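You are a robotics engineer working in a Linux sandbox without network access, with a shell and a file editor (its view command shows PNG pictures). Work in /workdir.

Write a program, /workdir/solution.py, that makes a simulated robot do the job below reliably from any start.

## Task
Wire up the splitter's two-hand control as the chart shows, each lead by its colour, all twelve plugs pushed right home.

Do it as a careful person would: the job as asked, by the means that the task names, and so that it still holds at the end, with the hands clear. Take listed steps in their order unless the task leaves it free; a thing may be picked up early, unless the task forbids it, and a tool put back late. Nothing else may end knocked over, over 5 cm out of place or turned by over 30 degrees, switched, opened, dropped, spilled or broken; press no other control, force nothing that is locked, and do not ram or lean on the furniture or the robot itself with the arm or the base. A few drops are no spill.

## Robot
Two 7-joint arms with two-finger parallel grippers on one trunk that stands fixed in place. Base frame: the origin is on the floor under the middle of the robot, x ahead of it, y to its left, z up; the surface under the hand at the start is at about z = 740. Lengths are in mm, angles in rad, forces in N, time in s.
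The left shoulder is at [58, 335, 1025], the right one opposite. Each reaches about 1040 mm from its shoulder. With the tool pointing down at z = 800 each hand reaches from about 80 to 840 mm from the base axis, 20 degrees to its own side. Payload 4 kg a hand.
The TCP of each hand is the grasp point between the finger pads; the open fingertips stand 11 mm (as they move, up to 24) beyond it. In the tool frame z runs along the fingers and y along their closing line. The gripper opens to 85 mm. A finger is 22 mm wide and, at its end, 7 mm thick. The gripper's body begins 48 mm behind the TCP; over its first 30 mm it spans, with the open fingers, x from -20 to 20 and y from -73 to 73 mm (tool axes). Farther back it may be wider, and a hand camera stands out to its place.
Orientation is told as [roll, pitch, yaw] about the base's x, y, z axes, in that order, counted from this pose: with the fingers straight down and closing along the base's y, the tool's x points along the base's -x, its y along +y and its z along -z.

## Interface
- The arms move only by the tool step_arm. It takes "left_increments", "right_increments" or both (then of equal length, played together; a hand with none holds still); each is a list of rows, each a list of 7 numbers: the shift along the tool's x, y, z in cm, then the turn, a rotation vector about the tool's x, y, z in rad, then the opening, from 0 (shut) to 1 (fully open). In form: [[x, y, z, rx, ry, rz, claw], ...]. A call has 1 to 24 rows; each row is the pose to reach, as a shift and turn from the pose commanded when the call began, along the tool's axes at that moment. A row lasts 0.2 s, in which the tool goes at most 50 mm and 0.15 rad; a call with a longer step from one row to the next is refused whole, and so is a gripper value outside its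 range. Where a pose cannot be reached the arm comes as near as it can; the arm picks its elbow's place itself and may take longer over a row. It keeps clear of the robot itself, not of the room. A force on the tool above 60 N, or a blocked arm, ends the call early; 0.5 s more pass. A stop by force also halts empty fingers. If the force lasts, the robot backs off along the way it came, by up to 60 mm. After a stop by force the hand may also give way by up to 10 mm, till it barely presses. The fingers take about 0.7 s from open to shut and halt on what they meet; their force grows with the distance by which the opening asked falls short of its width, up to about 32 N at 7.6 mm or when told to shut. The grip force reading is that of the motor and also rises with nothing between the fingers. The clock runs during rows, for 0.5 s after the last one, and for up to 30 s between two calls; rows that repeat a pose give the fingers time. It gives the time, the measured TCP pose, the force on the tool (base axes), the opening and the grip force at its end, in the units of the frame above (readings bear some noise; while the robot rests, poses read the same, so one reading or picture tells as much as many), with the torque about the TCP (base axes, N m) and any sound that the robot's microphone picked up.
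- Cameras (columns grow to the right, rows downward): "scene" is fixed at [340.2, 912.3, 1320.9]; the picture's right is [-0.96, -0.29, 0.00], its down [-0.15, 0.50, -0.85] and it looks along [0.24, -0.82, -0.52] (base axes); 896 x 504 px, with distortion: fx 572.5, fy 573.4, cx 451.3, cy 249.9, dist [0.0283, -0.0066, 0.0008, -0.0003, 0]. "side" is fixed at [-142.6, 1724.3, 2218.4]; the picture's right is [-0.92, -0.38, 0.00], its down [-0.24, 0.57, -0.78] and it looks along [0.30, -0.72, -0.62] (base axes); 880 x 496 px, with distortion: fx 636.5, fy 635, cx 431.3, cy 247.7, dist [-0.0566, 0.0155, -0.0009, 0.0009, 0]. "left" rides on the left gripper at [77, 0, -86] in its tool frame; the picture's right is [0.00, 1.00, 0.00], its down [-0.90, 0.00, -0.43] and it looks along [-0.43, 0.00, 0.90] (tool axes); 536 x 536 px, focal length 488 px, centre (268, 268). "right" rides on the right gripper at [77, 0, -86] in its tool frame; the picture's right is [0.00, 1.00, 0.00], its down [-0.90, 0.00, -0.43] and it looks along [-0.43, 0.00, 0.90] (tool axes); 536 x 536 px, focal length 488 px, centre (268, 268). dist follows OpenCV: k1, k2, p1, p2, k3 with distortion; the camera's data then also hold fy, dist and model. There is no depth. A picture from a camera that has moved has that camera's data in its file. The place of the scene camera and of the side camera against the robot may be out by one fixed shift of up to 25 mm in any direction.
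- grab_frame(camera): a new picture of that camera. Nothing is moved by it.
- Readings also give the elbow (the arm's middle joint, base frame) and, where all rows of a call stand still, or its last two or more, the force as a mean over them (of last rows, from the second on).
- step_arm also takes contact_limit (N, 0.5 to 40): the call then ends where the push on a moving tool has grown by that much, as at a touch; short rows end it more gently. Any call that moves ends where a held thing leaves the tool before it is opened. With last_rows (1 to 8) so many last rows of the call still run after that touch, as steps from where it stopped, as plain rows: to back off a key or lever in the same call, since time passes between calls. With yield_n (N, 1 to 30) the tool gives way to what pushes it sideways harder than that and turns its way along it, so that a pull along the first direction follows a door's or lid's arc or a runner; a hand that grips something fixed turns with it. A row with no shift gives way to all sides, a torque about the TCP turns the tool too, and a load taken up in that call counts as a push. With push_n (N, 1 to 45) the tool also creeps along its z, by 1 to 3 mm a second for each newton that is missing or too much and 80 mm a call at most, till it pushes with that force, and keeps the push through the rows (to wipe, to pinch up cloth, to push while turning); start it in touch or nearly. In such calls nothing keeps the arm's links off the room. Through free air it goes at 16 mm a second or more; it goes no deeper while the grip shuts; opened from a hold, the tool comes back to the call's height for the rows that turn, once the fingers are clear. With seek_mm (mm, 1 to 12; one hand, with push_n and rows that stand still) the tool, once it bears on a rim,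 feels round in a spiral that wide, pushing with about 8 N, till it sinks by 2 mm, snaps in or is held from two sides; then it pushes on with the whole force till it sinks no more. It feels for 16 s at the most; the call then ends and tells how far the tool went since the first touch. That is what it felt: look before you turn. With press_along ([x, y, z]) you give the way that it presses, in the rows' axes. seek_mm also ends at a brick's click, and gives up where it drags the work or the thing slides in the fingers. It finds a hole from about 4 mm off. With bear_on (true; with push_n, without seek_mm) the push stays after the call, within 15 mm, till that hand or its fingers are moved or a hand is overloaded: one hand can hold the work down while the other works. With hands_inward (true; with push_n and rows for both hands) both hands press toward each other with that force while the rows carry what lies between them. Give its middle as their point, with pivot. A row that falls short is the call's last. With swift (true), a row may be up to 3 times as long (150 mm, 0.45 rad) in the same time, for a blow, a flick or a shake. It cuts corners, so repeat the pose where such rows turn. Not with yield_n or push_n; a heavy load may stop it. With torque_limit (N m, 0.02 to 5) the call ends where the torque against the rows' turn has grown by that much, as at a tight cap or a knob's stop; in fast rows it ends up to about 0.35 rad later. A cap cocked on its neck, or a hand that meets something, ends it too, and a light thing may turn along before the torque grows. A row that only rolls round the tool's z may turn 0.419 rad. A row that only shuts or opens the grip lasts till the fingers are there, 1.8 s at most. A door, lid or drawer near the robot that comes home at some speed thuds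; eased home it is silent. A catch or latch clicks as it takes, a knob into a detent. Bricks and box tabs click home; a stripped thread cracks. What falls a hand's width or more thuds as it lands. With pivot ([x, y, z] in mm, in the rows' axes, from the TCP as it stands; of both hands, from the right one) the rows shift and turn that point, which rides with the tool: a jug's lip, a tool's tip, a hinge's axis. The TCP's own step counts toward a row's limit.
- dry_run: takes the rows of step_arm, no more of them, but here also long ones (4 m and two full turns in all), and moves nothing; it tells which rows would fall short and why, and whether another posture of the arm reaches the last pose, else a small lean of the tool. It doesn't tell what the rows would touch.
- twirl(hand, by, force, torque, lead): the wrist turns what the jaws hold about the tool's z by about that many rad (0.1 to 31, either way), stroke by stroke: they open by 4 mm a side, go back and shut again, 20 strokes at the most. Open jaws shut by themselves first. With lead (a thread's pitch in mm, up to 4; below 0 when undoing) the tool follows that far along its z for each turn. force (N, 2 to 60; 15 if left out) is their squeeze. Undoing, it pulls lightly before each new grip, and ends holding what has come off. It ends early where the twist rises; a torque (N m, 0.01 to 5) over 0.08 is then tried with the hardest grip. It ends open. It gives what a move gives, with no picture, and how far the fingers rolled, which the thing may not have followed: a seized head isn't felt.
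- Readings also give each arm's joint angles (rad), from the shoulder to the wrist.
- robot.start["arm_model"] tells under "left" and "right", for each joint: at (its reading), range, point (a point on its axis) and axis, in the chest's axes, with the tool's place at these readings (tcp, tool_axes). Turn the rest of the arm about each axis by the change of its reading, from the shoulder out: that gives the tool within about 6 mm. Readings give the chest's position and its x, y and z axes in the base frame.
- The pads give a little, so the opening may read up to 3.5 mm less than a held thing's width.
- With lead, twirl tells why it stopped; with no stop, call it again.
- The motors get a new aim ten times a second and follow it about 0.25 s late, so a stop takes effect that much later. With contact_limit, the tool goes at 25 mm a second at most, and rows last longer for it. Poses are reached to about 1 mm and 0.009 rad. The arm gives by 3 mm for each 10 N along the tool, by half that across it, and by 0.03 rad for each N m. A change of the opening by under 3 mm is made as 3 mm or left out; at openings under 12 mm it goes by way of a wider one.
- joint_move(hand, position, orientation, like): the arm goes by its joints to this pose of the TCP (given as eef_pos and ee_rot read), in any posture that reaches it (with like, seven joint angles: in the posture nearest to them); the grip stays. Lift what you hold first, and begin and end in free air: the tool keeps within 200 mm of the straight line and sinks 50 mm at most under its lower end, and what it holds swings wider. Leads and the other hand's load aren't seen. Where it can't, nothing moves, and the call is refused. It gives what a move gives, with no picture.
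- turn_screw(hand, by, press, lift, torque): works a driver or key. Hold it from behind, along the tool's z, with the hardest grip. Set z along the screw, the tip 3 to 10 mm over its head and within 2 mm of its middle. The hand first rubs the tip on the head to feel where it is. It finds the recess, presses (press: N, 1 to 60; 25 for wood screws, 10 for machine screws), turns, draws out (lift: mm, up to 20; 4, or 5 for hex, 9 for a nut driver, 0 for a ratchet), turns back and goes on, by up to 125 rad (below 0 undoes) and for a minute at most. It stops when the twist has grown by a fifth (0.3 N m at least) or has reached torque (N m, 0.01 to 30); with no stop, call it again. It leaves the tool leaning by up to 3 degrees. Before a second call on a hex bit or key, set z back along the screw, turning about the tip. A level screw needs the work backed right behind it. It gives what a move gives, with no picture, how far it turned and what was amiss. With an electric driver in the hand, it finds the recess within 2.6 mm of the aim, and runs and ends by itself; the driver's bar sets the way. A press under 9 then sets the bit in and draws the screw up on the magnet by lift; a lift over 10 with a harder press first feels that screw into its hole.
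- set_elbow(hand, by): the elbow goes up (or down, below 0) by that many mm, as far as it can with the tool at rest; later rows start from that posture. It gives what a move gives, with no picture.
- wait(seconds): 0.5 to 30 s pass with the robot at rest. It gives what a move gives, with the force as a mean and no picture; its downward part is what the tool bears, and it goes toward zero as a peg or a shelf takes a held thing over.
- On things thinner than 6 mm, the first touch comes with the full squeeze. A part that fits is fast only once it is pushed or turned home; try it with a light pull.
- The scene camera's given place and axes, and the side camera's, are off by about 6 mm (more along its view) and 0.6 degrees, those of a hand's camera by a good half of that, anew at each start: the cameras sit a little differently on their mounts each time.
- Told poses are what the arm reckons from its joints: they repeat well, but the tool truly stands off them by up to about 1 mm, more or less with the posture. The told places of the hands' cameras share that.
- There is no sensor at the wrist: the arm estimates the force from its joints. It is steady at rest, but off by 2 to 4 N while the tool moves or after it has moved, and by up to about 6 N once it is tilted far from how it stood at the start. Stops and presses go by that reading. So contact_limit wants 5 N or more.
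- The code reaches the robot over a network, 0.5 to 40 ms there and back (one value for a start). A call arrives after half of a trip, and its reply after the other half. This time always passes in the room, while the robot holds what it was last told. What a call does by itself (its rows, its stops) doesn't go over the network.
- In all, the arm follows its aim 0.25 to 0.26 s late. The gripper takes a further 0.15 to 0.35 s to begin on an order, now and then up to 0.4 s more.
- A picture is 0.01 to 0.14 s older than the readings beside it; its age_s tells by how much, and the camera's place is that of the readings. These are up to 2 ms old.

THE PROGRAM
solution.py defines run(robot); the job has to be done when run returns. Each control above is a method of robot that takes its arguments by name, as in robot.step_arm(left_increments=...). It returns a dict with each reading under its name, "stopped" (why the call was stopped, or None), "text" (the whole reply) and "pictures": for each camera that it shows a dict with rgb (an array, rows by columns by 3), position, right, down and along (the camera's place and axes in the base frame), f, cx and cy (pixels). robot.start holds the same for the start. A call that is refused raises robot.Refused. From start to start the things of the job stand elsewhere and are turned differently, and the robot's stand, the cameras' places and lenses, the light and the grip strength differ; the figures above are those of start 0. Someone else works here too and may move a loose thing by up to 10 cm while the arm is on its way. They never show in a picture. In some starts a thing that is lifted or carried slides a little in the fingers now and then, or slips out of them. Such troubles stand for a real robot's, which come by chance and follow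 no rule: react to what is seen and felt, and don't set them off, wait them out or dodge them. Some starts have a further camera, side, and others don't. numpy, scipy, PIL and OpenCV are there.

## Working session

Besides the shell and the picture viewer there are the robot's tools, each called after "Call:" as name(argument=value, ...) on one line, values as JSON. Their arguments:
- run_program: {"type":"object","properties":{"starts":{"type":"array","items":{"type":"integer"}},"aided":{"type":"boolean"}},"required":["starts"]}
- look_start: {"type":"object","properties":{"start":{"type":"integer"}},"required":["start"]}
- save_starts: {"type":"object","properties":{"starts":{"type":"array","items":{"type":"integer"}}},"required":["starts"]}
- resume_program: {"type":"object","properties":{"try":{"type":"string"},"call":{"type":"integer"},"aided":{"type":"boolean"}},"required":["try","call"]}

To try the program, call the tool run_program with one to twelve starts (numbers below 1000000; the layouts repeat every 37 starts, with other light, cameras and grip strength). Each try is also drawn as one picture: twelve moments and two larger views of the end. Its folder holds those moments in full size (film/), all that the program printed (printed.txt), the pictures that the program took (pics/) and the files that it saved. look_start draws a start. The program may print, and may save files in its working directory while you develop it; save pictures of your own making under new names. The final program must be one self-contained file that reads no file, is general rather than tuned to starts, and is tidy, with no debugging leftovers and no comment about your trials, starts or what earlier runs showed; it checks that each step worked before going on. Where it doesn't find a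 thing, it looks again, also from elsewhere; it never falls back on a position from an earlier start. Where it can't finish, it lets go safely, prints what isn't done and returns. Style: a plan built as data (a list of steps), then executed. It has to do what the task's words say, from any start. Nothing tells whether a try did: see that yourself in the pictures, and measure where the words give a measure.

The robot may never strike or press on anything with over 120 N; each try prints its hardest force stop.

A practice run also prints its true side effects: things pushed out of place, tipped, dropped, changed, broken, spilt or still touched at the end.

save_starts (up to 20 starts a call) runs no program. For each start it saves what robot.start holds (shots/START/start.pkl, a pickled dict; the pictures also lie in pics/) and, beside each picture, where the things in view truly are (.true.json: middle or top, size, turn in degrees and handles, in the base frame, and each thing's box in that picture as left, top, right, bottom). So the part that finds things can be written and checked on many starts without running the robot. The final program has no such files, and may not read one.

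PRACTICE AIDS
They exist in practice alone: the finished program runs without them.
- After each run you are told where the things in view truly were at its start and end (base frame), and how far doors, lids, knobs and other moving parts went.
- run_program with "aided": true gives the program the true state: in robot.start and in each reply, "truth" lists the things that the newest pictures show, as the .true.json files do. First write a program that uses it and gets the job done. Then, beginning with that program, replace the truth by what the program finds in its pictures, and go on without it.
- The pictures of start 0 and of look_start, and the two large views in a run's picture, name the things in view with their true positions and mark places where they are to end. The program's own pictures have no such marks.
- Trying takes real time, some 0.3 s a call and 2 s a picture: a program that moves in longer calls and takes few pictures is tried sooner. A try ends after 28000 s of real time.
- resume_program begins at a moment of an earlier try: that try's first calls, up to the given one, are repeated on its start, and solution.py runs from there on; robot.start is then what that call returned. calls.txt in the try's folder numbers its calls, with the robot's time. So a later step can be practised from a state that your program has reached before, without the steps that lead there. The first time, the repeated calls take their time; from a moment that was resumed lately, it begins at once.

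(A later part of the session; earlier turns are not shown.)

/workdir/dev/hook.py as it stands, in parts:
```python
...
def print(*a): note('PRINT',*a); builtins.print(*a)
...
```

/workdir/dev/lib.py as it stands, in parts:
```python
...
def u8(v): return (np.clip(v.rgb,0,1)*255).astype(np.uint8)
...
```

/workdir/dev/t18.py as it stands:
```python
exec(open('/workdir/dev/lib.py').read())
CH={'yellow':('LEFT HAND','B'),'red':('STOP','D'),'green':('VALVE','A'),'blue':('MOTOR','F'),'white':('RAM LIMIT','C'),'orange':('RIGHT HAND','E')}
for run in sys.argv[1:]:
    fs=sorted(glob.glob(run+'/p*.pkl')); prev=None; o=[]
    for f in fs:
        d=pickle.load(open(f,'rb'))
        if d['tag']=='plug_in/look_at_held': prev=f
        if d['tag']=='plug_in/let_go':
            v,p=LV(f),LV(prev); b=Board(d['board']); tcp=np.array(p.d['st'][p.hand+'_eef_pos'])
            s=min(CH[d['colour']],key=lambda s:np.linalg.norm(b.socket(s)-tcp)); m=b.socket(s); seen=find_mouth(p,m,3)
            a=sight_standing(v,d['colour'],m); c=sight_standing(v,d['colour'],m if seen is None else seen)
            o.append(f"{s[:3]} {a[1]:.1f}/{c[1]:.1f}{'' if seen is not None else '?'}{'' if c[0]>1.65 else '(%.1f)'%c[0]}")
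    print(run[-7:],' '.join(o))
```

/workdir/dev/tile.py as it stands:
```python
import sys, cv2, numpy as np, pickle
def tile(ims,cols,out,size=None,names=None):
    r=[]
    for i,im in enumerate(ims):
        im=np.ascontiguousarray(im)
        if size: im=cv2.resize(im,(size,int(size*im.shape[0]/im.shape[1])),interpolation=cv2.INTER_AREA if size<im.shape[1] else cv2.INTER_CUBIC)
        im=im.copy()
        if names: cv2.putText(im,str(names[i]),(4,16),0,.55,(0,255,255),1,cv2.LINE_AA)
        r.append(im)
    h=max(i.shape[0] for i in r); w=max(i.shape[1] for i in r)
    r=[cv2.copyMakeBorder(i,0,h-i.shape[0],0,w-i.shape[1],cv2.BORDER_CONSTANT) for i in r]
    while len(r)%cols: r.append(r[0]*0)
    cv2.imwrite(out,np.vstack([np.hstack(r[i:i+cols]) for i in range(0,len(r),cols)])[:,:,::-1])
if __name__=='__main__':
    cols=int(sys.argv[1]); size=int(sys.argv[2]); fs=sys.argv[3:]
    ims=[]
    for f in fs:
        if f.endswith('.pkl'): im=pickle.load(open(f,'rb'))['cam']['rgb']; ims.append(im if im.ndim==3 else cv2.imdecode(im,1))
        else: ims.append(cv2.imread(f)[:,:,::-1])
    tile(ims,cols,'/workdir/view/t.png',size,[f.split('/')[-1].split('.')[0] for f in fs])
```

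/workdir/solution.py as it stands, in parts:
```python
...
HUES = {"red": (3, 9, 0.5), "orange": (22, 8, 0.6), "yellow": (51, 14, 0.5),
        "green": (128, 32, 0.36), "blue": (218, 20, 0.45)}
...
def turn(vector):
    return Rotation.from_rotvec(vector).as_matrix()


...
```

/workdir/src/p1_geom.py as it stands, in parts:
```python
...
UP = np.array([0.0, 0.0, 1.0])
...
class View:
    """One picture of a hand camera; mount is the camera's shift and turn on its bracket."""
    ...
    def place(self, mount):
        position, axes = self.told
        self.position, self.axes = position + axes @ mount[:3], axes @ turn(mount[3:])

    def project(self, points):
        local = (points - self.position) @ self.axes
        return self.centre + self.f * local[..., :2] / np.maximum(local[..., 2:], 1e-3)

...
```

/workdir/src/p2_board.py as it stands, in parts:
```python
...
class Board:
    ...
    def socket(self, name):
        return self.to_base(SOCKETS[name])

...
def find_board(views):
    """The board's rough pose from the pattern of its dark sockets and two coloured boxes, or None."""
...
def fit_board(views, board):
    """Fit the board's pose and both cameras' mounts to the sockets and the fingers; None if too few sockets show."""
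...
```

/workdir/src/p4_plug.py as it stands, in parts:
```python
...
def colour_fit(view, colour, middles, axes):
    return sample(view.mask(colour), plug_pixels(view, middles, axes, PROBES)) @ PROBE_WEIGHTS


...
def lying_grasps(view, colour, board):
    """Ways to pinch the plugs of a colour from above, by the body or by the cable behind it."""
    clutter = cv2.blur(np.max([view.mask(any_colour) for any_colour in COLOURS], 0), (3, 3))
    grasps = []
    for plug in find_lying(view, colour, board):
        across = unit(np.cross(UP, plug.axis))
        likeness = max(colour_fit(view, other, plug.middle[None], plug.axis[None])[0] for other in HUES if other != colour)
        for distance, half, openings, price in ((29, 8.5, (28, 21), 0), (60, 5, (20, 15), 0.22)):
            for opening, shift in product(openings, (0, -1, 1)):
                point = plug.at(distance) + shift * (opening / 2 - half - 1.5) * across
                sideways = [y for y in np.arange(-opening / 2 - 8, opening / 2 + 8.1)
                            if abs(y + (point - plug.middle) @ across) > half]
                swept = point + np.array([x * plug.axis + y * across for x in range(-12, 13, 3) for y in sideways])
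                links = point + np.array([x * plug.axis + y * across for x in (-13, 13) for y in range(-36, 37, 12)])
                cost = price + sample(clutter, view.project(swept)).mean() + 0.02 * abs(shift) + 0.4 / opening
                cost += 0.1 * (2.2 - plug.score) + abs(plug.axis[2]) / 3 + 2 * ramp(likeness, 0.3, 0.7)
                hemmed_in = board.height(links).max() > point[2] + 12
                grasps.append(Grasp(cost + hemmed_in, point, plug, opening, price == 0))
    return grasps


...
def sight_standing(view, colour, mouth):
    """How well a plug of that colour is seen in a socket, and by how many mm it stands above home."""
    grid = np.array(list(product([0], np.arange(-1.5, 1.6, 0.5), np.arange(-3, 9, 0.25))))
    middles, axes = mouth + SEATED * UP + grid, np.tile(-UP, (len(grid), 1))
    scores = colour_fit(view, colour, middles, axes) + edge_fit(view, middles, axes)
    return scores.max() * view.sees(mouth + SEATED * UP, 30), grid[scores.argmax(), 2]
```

```bash
cd /workdir; cat dev/sum.py; python dev/sum.py runs/037_start2052 runs/037_start2071 runs/037_start2068; grep -n "PRINT\|mouth\|rock\|standing" runs/037_start2052/log.txt | head -120
```

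```text
import sys,re,glob
for d in sys.argv[1:]:
    L=open(d+'/log.txt').read().split('\n'); o=[];st=[];out=[];last='';first=False
    for l in L:
        m=re.match(r'#(\d+)',l)
        if m: n=m.group(1)
        m=re.search(r' t=(\d+)/(\d+)',l)
        if m: last=m.group(0)
        if l.startswith('>> mouth'): o.append(dict(s=l.split()[2][:3]+('?' if 'None' in l else ''),t=[],r=[],h='',n=n))
        if l.startswith('>> tap'): o[-1]['t'].append(float(l.split()[-1]))
        if l.startswith('>> rock') and o: o[-1]['r'].append(l.split()[4]+('s' if 'snap' in l else ''))
        if l.startswith('>> standing'):
            f,h=map(float,re.findall(r'-?\d+\.\d*',l)[-2:]); x=f'{h:.1f}'+('' if f>1.65 else '~')
            if o and not o[-1]['h']: o[-1]['h']=x
            else: st.append((l.split()[2][:3],h,f))
        if re.search(r'PRINT|BAD|REFUSED|thud|pop|click|False \d',l): out.append(f'  #{n} '+(l[:170] if l[0]=='>' else l.split()[1]+' '+l[-60:]))
    print(d,last,' '.join(f"{x['s']}:{len(x['t'])-1}t{len(x['r'])-1 if len(x['r'])!=2 else ''}/{x['r'][-1].rstrip('s') if x['r'] else '-'}/{x['h']}"+('#'+x['n'] if len(x['r'])!=2 or len(x['t'])>5 else '') for x in o))
    g=[h for s,h,f in st if f>1.65]; print('  inspect',len(g),'of',len(st),min(g,default=0),max(g,default=0),[(s,h) for s,h,f in st if f>1.65 and h>1.6]); 
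    if out: print('\n'.join(out[:14]))
runs/037_start2052  t=1251/2317 C:1t/13.0/0.2~ RAM:1t/14.0/0.0~ D:1t/13.1/0.2 STO:1t3/-1.1/#215 D:1t2/14.3/0.0#267 STO:1t3/16.7/0.5#284 A:1t/12.4/0.0 VAL:1t/13.4/0.5 F:1t/12.9/0.0 MOT:1t/14.0/0.5 B:1t/12.8/0.0 LEF:1t/13.9/0.5 E:1t/13.0/0.2 RIG:1t2/16.1/0.2#670
  inspect 21 of 25 0.0 2.75 [('STO', 2.75), ('STO', 1.75)]
  #224 >> PRINT plug_in: its plug did not go into STOP.
  #233 rock/press ,0,-1] op14.8 j[-0.1,1.1,-1.1,1.7,-1.4,-0.8,-1.4] e1234  pop
  #233 >> rock -26 3 -1.1 pop
runs/037_start2071  t=1100/1992 C:1t/13.0/0.5~ RAM:5t/14.2/0.0~#95 D:1t/13.1/0.5 STO:1t/14.0/0.0 A?:9t/13.3/-2.8#275 VAL:5t/13.3/0.0~#298 F:3t/12.9/-0.2 MOT:1t/13.2/0.5 B?:3t/12.6/-2.2 LEF:1t/14.1/-0.2 E:1t/12.7/-0.2 RIG:1t/14.2/0.5
  inspect 10 of 12 -0.5 2.25 [('LEF', 2.25), ('VAL', 2.0)]
runs/037_start2068  t=1164/2024 C:1t/12.5/0.0~ RAM:1t/13.6/0.0 D:1t2/12.9/-0.2#169 STO:1t/13.4/0.5 A:1t/12.4/-0.2 VAL:1t/13.4/0.2 F:1t/12.6/0.2 MOT:1t/13.2/1.0 B:1t/12.3/0.2 LEF:1t/12.9/0.2 E:1t/13.2/0.0 RIG:1t/13.7/0.2
  inspect 10 of 12 0.0 1.25 []
  #405 >> PRINT pick_up: something is in the way of the fingers.
  #421 >> PRINT pick_up: something is in the way of the fingers.
  #436 >> lying [ 554.4 -438.8  746.2] [-0.96 -0.27 -0.06] 2.18 0.5 False 20
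83:>> mouth C [0.5 0.5 0. ]
89:#82 rock/press t=159/269 l [642,24,830] F[0,-1,17] op14.8 j[-0.1,1.2,-1.2,1.6,-1.5,-1.0,-1.1] e1189  snap
90:>> rock 22 3 12.7 snap
91:#83 rock/press t=160/270 l [642,24,830] F[2,-4,2] op14.8 j[-0.1,1.2,-1.2,1.6,-1.5,-1.0,-1.1] e1190  
92:#84 rock/press t=163/275 l [642,24,829] F[0,-2,15] op14.8 j[-0.1,1.2,-1.2,1.6,-1.5,-1.0,-1.1] e1193  
93:>> rock 20 3 13.0 None
94:#85 rock/press t=164/277 l [642,24,829] F[1,-4,3] op14.8 j[-0.1,1.2,-1.2,1.6,-1.5,-1.0,-1.1] e1194  
98:>> standing C [0.89 0.25]
105:>> mouth RAM LIMIT [0.2 0.  0. ]
111:#97 rock/press t=185/308 r [520,-123,811] F[-1,-1,23] op14.4 j[-0.3,1.1,-1.2,2.2,-1.0,-1.0,-1.7] e1221  snap
112:>> rock 22 3 13.4 snap
113:#98 rock/press t=185/309 r [521,-123,811] F[2,2,4] op14.4 j[-0.3,1.1,-1.2,2.2,-1.1,-1.0,-1.7] e1225  
114:#99 rock/press t=188/313 r [521,-123,810] F[-1,0,21] op14.4 j[-0.3,1.1,-1.2,2.2,-1.0,-1.0,-1.7] e1222  
115:>> rock 20 3 14.0 None
116:#100 rock/press t=189/314 r [521,-123,811] F[3,3,4] op14.4 j[-0.3,1.1,-1.2,2.2,-1.0,-1.0,-1.7] e1224  
120:>> standing RAM LIMIT [1.6 0. ]
210:>> mouth D [0.2 0.  0. ]
216:#204 rock/press t=355/667 r [641,-26,830] F[-2,-1,16] op14.8 j[0.0,1.0,-0.9,1.6,-1.7,-0.7,-1.1] e1266  snap
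217:>> rock 22 3 12.7 snap
218:#205 rock/press t=355/668 r [641,-26,830] F[0,1,2] op14.8 j[0.0,1.0,-0.9,1.6,-1.8,-0.7,-1.1] e1265  
219:#206 rock/press t=358/674 r [641,-26,829] F[-2,-2,14] op14.8 j[0.0,1.0,-0.9,1.6,-1.7,-0.7,-1.1] e1268  
220:>> rock 20 3 13.1 None
221:#207 rock/press t=359/676 r [641,-26,829] F[2,1,0] op14.8 j[0.0,1.0,-0.9,1.6,-1.8,-0.7,-1.1] e1267  
225:>> standing D [2.02 0.25]
232:>> mouth STOP [0.5 0.  0. ]
238:#219 rock/press t=380/710 l [519,123,808] F[-1,0,17] op14.4 j[-0.4,1.3,-1.4,2.3,-0.9,-1.3,-1.6] e1131  
239:>> rock 22 3 14.8 None
240:#220 rock/press t=381/711 l [520,123,808] F[-1,0,4] op14.4 j[-0.4,1.3,-1.4,2.3,-1.0,-1.2,-1.6] e1134  
241:#221 rock/press t=385/723 l [518,123,807] F[-4,2,22] op14.4 j[-0.4,1.3,-1.4,2.3,-0.9,-1.3,-1.7] e1135  
242:>> rock 24 6 15.3 None
243:#222 rock/press t=386/724 l [519,123,807] F[-2,1,6] op14.4 j[-0.4,1.3,-1.4,2.3,-0.9,-1.2,-1.6] e1138  
246:>> PRINT plug_in: its plug did not go into STOP.
253:#231 rock/press t=404/761 r [638,-27,833] F[-3,-3,-15] op14.8 j[-0.1,1.1,-1.1,1.7,-1.3,-0.8,-1.4] e1224  
254:>> rock -18 3 9.7 None
255:#232 rock/press t=405/762 r [638,-27,833] F[-4,-3,-5] op14.8 j[-0.1,1.1,-1.1,1.7,-1.3,-0.8,-1.4] e1224  
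256:#233 rock/press t=408/770 r [640,-27,844] F[1,0,-1] op14.8 j[-0.1,1.1,-1.1,1.7,-1.4,-0.8,-1.4] e1234  pop
257:>> rock -26 3 -1.1 pop
258:#234 rock/press t=408/771 r [638,-27,842] F[2,1,0] op14.8 j[-0.1,1.1,-1.1,1.7,-1.4,-0.8,-1.4] e1234  
294:>> mouth D [ 0.  -0.2  0. ]
300:#271 rock/press t=474/900 r [639,-26,830] F[-1,-4,19] op14.8 j[-0.1,1.1,-1.0,1.8,-1.3,-0.8,-1.5] e1237  
301:>> rock 22 3 11.1 None
302:#272 rock/press t=475/902 r [639,-26,830] F[1,-1,5] op14.8 j[-0.1,1.1,-1.0,1.7,-1.3,-0.8,-1.4] e1238  
303:#273 rock/press t=479/912 r [638,-26,827] F[-1,-4,19] op14.8 j[-0.1,1.0,-1.0,1.8,-1.3,-0.7,-1.5] e1243  snap
304:>> rock 24 6 14.0 snap
305:#274 rock/press t=480/913 r [639,-26,828] F[3,-2,3] op14.8 j[-0.1,1.0,-1.0,1.7,-1.3,-0.7,-1.5] e1244  
306:#275 rock/press t=483/919 r [639,-26,827] F[-1,-3,14] op14.4 j[-0.1,1.0,-1.0,1.7,-1.3,-0.7,-1.5] e1248  
307:>> rock 20 3 14.3 None
308:#276 rock/press t=484/921 r [639,-26,827] F[1,-1,4] op14.4 j[-0.1,1.0,-1.0,1.7,-1.3,-0.7,-1.4] e1249  
312:>> standing D [2.03 0.  ]
319:>> mouth STOP [0.2 0.  0. ]
326:#289 rock/press t=509/966 l [519,123,807] F[-1,5,20] op14.4 j[0.8,0.7,0.5,2.3,-2.6,0.6,-0.6] e1346  
327:>> rock 22 3 14.3 None
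328:#290 rock/press t=509/967 l [519,123,807] F[2,2,1] op14.4 j[0.8,0.7,0.5,2.3,-2.6,0.5,-0.6] e1349  
329:#291 rock/press t=514/979 l [518,124,806] F[-4,4,20] op14.4 j[0.8,0.7,0.5,2.3,-2.6,0.6,-0.6] e1345  
330:>> rock 24 6 15.1 None
331:#292 rock/press t=514/980 l [518,123,807] F[-1,3,2] op14.4 j[0.8,0.7,0.5,2.3,-2.6,0.5,-0.6] e1348  
337:#297 rock/press t=522/998 l [522,122,809] F[-1,2,19] op14.4 j[0.8,0.7,0.5,2.3,-2.6,0.5,-0.6] e1352  snap
338:>> rock 26 3 16.7 snap
339:#298 rock/press t=522/1000 l [522,122,809] F[2,1,2] op14.4 j[0.8,0.7,0.5,2.3,-2.6,0.5,-0.7] e1354  
340:#299 rock/press t=525/1009 l [521,122,809] F[1,2,12] op14.4 j[0.8,0.7,0.5,2.3,-2.6,0.5,-0.7] e1352  
341:>> rock 20 3 16.7 None
342:#300 rock/press t=526/1011 l [522,122,809] F[3,0,1] op14.4 j[0.8,0.7,0.5,2.3,-2.6,0.5,-0.7] e1353  
346:>> standing STOP [1.83 0.5 ]
421:>> mouth A [-0.2  0.2  0. ]
427:#377 rock/press t=661/1261 r [639,100,831] F[1,-3,14] op14.8 j[0.2,1.1,-1.0,1.5,-1.4,-0.9,-1.4] e1213  snap
428:>> rock 22 3 11.3 snap
429:#378 rock/press t=662/1262 r [639,100,831] F[3,1,0] op14.8 j[0.2,1.1,-1.0,1.4,-1.5,-0.9,-1.3] e1212  
430:#379 rock/press t=664/1269 r [639,100,830] F[4,-3,11] op14.8 j[0.2,1.1,-1.0,1.5,-1.5,-0.8,-1.4] e1215  
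431:>> rock 20 3 12.4 None
432:#380 rock/press t=665/1270 r [639,100,830] F[4,-1,0] op14.8 j[0.2,1.1,-1.0,1.4,-1.5,-0.9,-1.3] e1214  
436:>> standing A [1.96 0.  ]
443:>> mouth VALVE [0.5 0.  0. ]
449:#392 rock/press t=687/1306 l [525,42,814] F[-3,3,21] op14.8 j[-0.2,1.2,-1.4,2.0,-1.3,-1.2,-1.5] e1181  snap
450:>> rock 22 3 12.7 snap
451:#393 rock/press t=688/1307 l [525,42,814] F[0,0,3] op14.8 j[-0.2,1.2,-1.4,2.0,-1.3,-1.2,-1.5] e1183  
452:#394 rock/press t=691/1312 l [525,42,814] F[-3,4,18] op14.8 j[-0.2,1.2,-1.4,2.0,-1.3,-1.2,-1.5] e1183  
453:>> rock 20 3 13.4 None
454:#395 rock/press t=692/1313 l [525,42,814] F[1,1,1] op14.8 j[-0.1,1.2,-1.4,2.0,-1.3,-1.1,-1.5] e1184  
458:>> standing VALVE [1.78 0.5 ]
528:>> mouth F [0.8 0.8 0. ]
534:#467 rock/press t=814/1520 l [640,-101,829] F[1,2,12] op14.8 j[0.2,1.1,-1.0,1.4,-1.5,-0.9,-1.3] e1209  snap
535:>> rock 22 3 12.7 snap
536:#468 rock/press t=815/1521 l [640,-101,829] F[4,-2,-1] op14.8 j[0.2,1.1,-1.0,1.4,-1.5,-0.9,-1.3] e1209  
537:#469 rock/press t=818/1529 l [640,-101,829] F[0,2,12] op14.4 j[0.2,1.1,-1.0,1.4,-1.5,-0.9,-1.3] e1212  
538:>> rock 20 3 12.9 None
539:#470 rock/press t=819/1530 l [640,-101,829] F[3,-1,0] op14.4 j[0.2,1.1,-1.0,1.4,-1.5,-0.9,-1.3] e1212  
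543:>> standing F [1.88 0.  ]
550:>> mouth MOTOR [-0.2 -0.2  0. ]
556:#482 rock/press t=841/1576 r [523,-44,811] F[-1,-4,19] op14.8 j[-0.1,1.0,-1.1,2.1,-1.2,-0.9,-1.8] e1248  snap
557:>> rock 22 3 13.5 snap
558:#483 rock/press t=842/1577 r [523,-44,812] F[2,-1,2] op14.8 j[-0.1,1.0,-1.1,2.1,-1.2,-0.9,-1.8] e1249  
559:#484 rock/press t=845/1584 r [523,-44,811] F[0,-2,16] op14.8 j[-0.1,1.0,-1.1,2.1,-1.2,-0.9,-1.8] e1251  
560:>> rock 20 3 14.0 None
561:#485 rock/press t=845/1585 r [523,-44,811] F[1,0,3] op14.8 j[-0.1,1.0,-1.1,2.1,-1.2,-0.9,-1.8] e1253  
565:>> standing MOTOR [1.8 0.5]
643:>> mouth B [0. 0. 0.]
649:#565 rock/press t=987/1838 r [640,58,829] F[1,-2,15] op14.8 j[0.1,1.2,-1.2,1.4,-1.5,-1.0,-1.1] e1179  snap
650:>> rock 22 3 12.5 snap
651:#566 rock/press t=988/1840 r [641,58,829] F[3,2,2] op14.8 j[0.1,1.2,-1.2,1.4,-1.6,-1.0,-1.1] e1179  
652:#567 rock/press t=991/1849 r [640,58,829] F[0,-2,14] op14.8 j[0.1,1.2,-1.2,1.4,-1.5,-1.0,-1.1] e1182  
653:>> rock 20 3 12.8 None
654:#568 rock/press t=991/1851 r [641,58,829] F[1,1,3] op14.8 j[0.1,1.2,-1.2,1.4,-1.6,-1.0,-1.1] e1182  
658:>> standing B [1.99 0.  ]
665:>> mouth LEFT HAND [0. 0. 0.]
671:#580 rock/press t=1013/1903 l [524,198,813] F[-3,3,22] op14.8 j[-0.6,1.1,-1.3,2.3,-1.0,-0.9,-1.5] e1212  snap
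672:>> rock 22 3 13.1 snap
673:#581 rock/press t=1013/1904 l [524,198,813] F[0,1,3] op14.8 j[-0.6,1.1,-1.3,2.3,-1.1,-0.9,-1.5] e1216  
674:#582 rock/press t=1016/1912 l [524,198,812] F[-2,2,18] op14.8 j[-0.6,1.1,-1.3,2.3,-1.0,-0.9,-1.5] e1214  
675:>> rock 20 3 13.9 None
676:#583 rock/press t=1017/1914 l [524,198,812] F[0,0,3] op14.8 j[-0.6,1.1,-1.3,2.3,-1.1,-0.9,-1.5] e1217  
680:>> standing LEFT HAND [1.93 0.5 ]
754:>> mouth E [0.8 0.8 0. ]
760:#659 rock/press t=1149/2161 l [641,-60,830] F[0,2,16] op14.8 j[0.1,1.2,-1.2,1.4,-1.6,-1.0,-1.1] e1185  snap
761:>> rock 22 3 12.7 snap
762:#660 rock/press t=1149/2163 l [641,-60,830] F[2,-1,2] op14.8 j[0.1,1.2,-1.2,1.4,-1.6,-1.0,-1.1] e1185  
763:#661 rock/press t=1152/2173 l [641,-60,830] F[1,1,13] op14.8 j[0.1,1.2,-1.2,1.4,-1.6,-1.0,-1.1] e1188  
764:>> rock 20 3 13.0 None
765:#662 rock/press t=1153/2175 l [641,-60,830] F[2,-1,2] op14.8 j[0.1,1.2,-1.2,1.4,-1.6,-1.0,-1.1] e1184  
769:>> standing E [1.93 0.25]
776:>> mouth RIGHT HAND [ 0.  -0.2  0. ]
```

```bash
cd /workdir; cat > dev/header.txt <<'E'
"""Wire up the splitter's two-hand control as its chart shows.

The hand cameras find the board and read the chart. Each lead is then picked off the bench by one plug and held up,
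so that the hands can take both of its plugs lengthwise in turn. Each plug is tapped into its socket's hole and
pressed till it is heard to snap in. At the end the sockets are looked over, and a doubtful plug is pressed again.
Lengths are in mm and forces in N; headings, leans and slants are in degrees.
"""

E
cat > dev/final.py <<'E'
import glob,re
parts=[open(f).read().strip('\n') for f in sorted(glob.glob('/workdir/src/p*.py'))]
text=open('/workdir/dev/header.txt').read()+'\n\n\n'.join(parts)+'\n'
lines=[l for l in text.split('\n') if not re.match(r'\s*note\(',l) and not l.endswith('# dev')]
open('/workdir/solution.py','w').write('\n'.join(lines))
for i,l in enumerate(lines,1):
    if len(l)>120: print('long',i,len(l),l.strip()[:60])
E
cat > dev/build.sh <<'E'
#!/bin/bash
# build.sh [main.py]  : dev build;  build.sh final : final
cd /workdir
if [ "$1" = final ]; then python dev/final.py; else cat src/p*.py dev/hook.py $1 > solution.py; fi
python -m py_compile solution.py && wc -l solution.py
E
dev/build.sh final; python -m pyflakes solution.py; python -m flake8 --max-line-length 120 solution.py; grep -n "note\|dev\b" solution.py; ls runs/037_start2052 | grep -v pkl; ls runs/037_start2052/pics | tail -5; cat runs/037_start2052/pics/$(ls runs/037_start2052/pics | grep json | tail -1) | head -40
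```

```text
long 539 123 likeness = max(colour_fit(view, other, plug.middle[None], pl
1306 solution.py
calls.txt
film
film.png
log.txt
pics
printed.txt
solution.py
776_right.png
778_left.json
778_left.png
779_right.json
779_right.png
{"position": [435.0, -186.0, 991.6], "right": [-0.4959, 0.8684, 0.0051], "down": [0.4321, 0.2416, 0.8689], "along": [0.7533, 0.433, -0.495], "f": 487.6, "cx": 268.0, "cy": 268.0, "age_s": 0.048}
python3.13: No module named pyflakes
python3.13: No module named flake8
```

```bash
cd /workdir; python - <<'E'
import re
p='src/p4_plug.py'; s=open(p).read()
s=s.replace("""        likeness = max(colour_fit(view, other, plug.middle[None], plug.axis[None])[0] for other in HUES if other != colour)
""","""        likeness = max(colour_fit(view, other, plug.middle[None], plug.axis[None])[0]
                       for other in HUES if other != colour)
""")
open(p,'w').write(s)
E
dev/build.sh final; head -8 runs/037_start2052/calls.txt; cat dev/t19.py; python - <<'E'
import ast,sys
src=open('/workdir/solution.py').read(); t=ast.parse(src)
names={}
for n in ast.walk(t):
    if isinstance(n,ast.Name): names[n.id]=names.get(n.id,0)+1
    if isinstance(n,ast.Attribute): names[n.attr]=names.get(n.attr,0)+1
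for n in ast.walk(t):
    if isinstance(n,(ast.FunctionDef,ast.ClassDef)) and n.name not in names and not n.name.startswith('__'): print('unused def',n.name)
    if isinstance(n,(ast.Import,ast.ImportFrom)):
        for a in n.names:
            if (a.asname or a.name) not in names: print('unused import',a.name)
    if isinstance(n,ast.FunctionDef):
        st={x.id for x in ast.walk(n) if isinstance(x,ast.Name) and isinstance(x.ctx,ast.Store)}|{a.arg for a in n.args.args}
        ld={x.id for x in ast.walk(n) if isinstance(x,ast.Name) and isinstance(x.ctx,ast.Load)}
        if st-ld-{'_','self'}: print(n.name,'unused',st-ld)
print([k for k,v in names.items() if v==1 and k.isupper()])
E
```

```text
1307 solution.py
1 12.2 s joint_move
2 25.0 s joint_move
3 26.7 s step_arm
4 26.7 s grab_frame
5 26.8 s grab_frame
6 28.7 s step_arm
7 28.7 s grab_frame
8 28.7 s grab_frame
exec(open('/workdir/dev/t18.py').read().split('for run in')[0])
ims=[];nm=[]
for run,S in [a.split(':') for a in sys.argv[1:]]:
    for f in sorted(glob.glob('runs/'+run+'/p*.pkl')):
        d=pickle.load(open(f,'rb'))
        if d['tag'].endswith('let_go') and any(s.startswith(S) for s in CH[d['colour']]):
            v=LV(f); b=Board(d['board']); tcp=np.array(d['st'][v.hand+'_eef_pos']); s=min(CH[d['colour']],key=lambda s:np.linalg.norm(b.socket(s)-tcp))
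            if not s.startswith(S) or (len(S)==1 and s!=S): continue
            p=Plug(b.socket(s)+SEATED*UP,-UP); q=Plug(b.socket(s)+6*UP,-UP)
            u=v.project(q.middle); im=cv2.resize(cv2.getRectSubPix(u8(v),(110,110),tuple(map(float,u))),(260,260),interpolation=cv2.INTER_CUBIC); ims.append(im); nm.append(run[-7:]+' '+s); break
tile(ims,6,'view/t.png',None,nm)
unused def run
['INTER_LINEAR', 'TM_CCOEFF_NORMED', 'COLOR_RGB2GRAY', 'COLOR_RGB2HSV']
```

```bash
cd /workdir; cat > dev/chk.py <<'E'
"""chk.py RUNDIRS : heights of the blue plugs and crops of them from a run's own pictures (final builds)"""
import lib
from lib import *
from multiprocessing import Pool
from PIL import Image
lib.find_fingers=lambda own:(np.zeros((0,3)),np.zeros((0,2)))
def load(f,m=np.zeros(6)):
    c=json.load(open(f)); c['rgb']=np.asarray(Image.open(f[:-5]+'.png').convert('RGB')); h='left' if 'left' in f.split('/')[-1] else 'right'
    return View(h,None,c,m)
def one(run):
    fs=sorted((f for f in glob.glob(run+'/pics/*.json') if f.endswith(('left.json','right.json'))),key=lambda f:int(f.split('/')[-1].split('_')[0]))
    fs=[f for f in fs if int(f.split('/')[-1].split('_')[0])>0]
    V=[load(f) for f in fs[:6]]; r=fit_board(V,find_board(V[:2]))
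    if r is None: return run,'no board',[]
    b,M=r; txt='';ims=[]
    E=[load(f) for f in fs[-6:]]
    for v in E: v.place(M[v.hand])
    for s in('F','MOTOR'):
        m=b.socket(s); (fit,h),i=max((sight_standing(v,'blue',m),i) for i,v in enumerate(E)); txt+=f' {s} end {h:.2f}({fit:.1f})'
        near=[f for f in fs[8:-6] if np.linalg.norm(np.array(json.load(open(f))['position'])-m)<215]
        L=[load(f) for f in near]
        for v in L: v.place(M[v.hand])
        C=[(sight_standing(v,'blue',m),k) for k,v in enumerate(L)]
        views=[E[i]]
        if C:
            (f2,h2),k=max(C); txt+=f' close {h2:.2f}({f2:.1f});'
        for v in views:
            u=v.project(m+12*UP); w=int(62*v.f/np.linalg.norm(m-v.position)); ims.append(cv2.resize(cv2.getRectSubPix(u8(v),(w,w),tuple(map(float,u))),(150,150),interpolation=cv2.INTER_CUBIC))
    calls=open(run+'/calls.txt').read().strip().split('\n')[-1]
    return run,txt+' | '+calls,ims
if __name__=='__main__':
    with Pool(6) as p: R=p.map(one,sys.argv[1:])
    ims=[];nm=[]
    for run,t,im in R: print(run[5:],t); ims+=im; nm+=[run[-4:]+' '+s for s in('F','MOT')][:len(im)]
    tile(ims,8,'view/t.png',None,nm)
E
python dev/chk.py runs/037_start2052 runs/037_start2071 runs/037_start2068
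```

```text
037_start2052  F end 0.25(2.0) close 0.00(1.9); MOTOR end 0.50(1.8) close 0.00(1.9); | 724 1251.0 s joint_move
037_start2071  F end 0.00(2.0) close 2.00(2.0); MOTOR end 0.50(1.7) close -0.50(1.8); | 614 1099.6 s joint_move
037_start2068  F end 0.75(1.9) close 0.50(1.9); MOTOR end 0.00(1.8) close 0.00(1.8); | 655 1164.5 s joint_move
```

View /workdir/view/t.png

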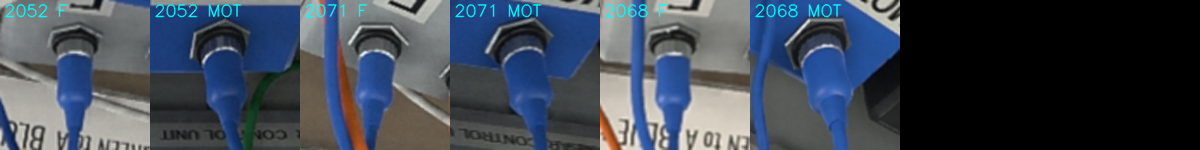

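```bash
cd /workdir; cp solution.py dev/final_v1.py
```

```text
(no output)
```

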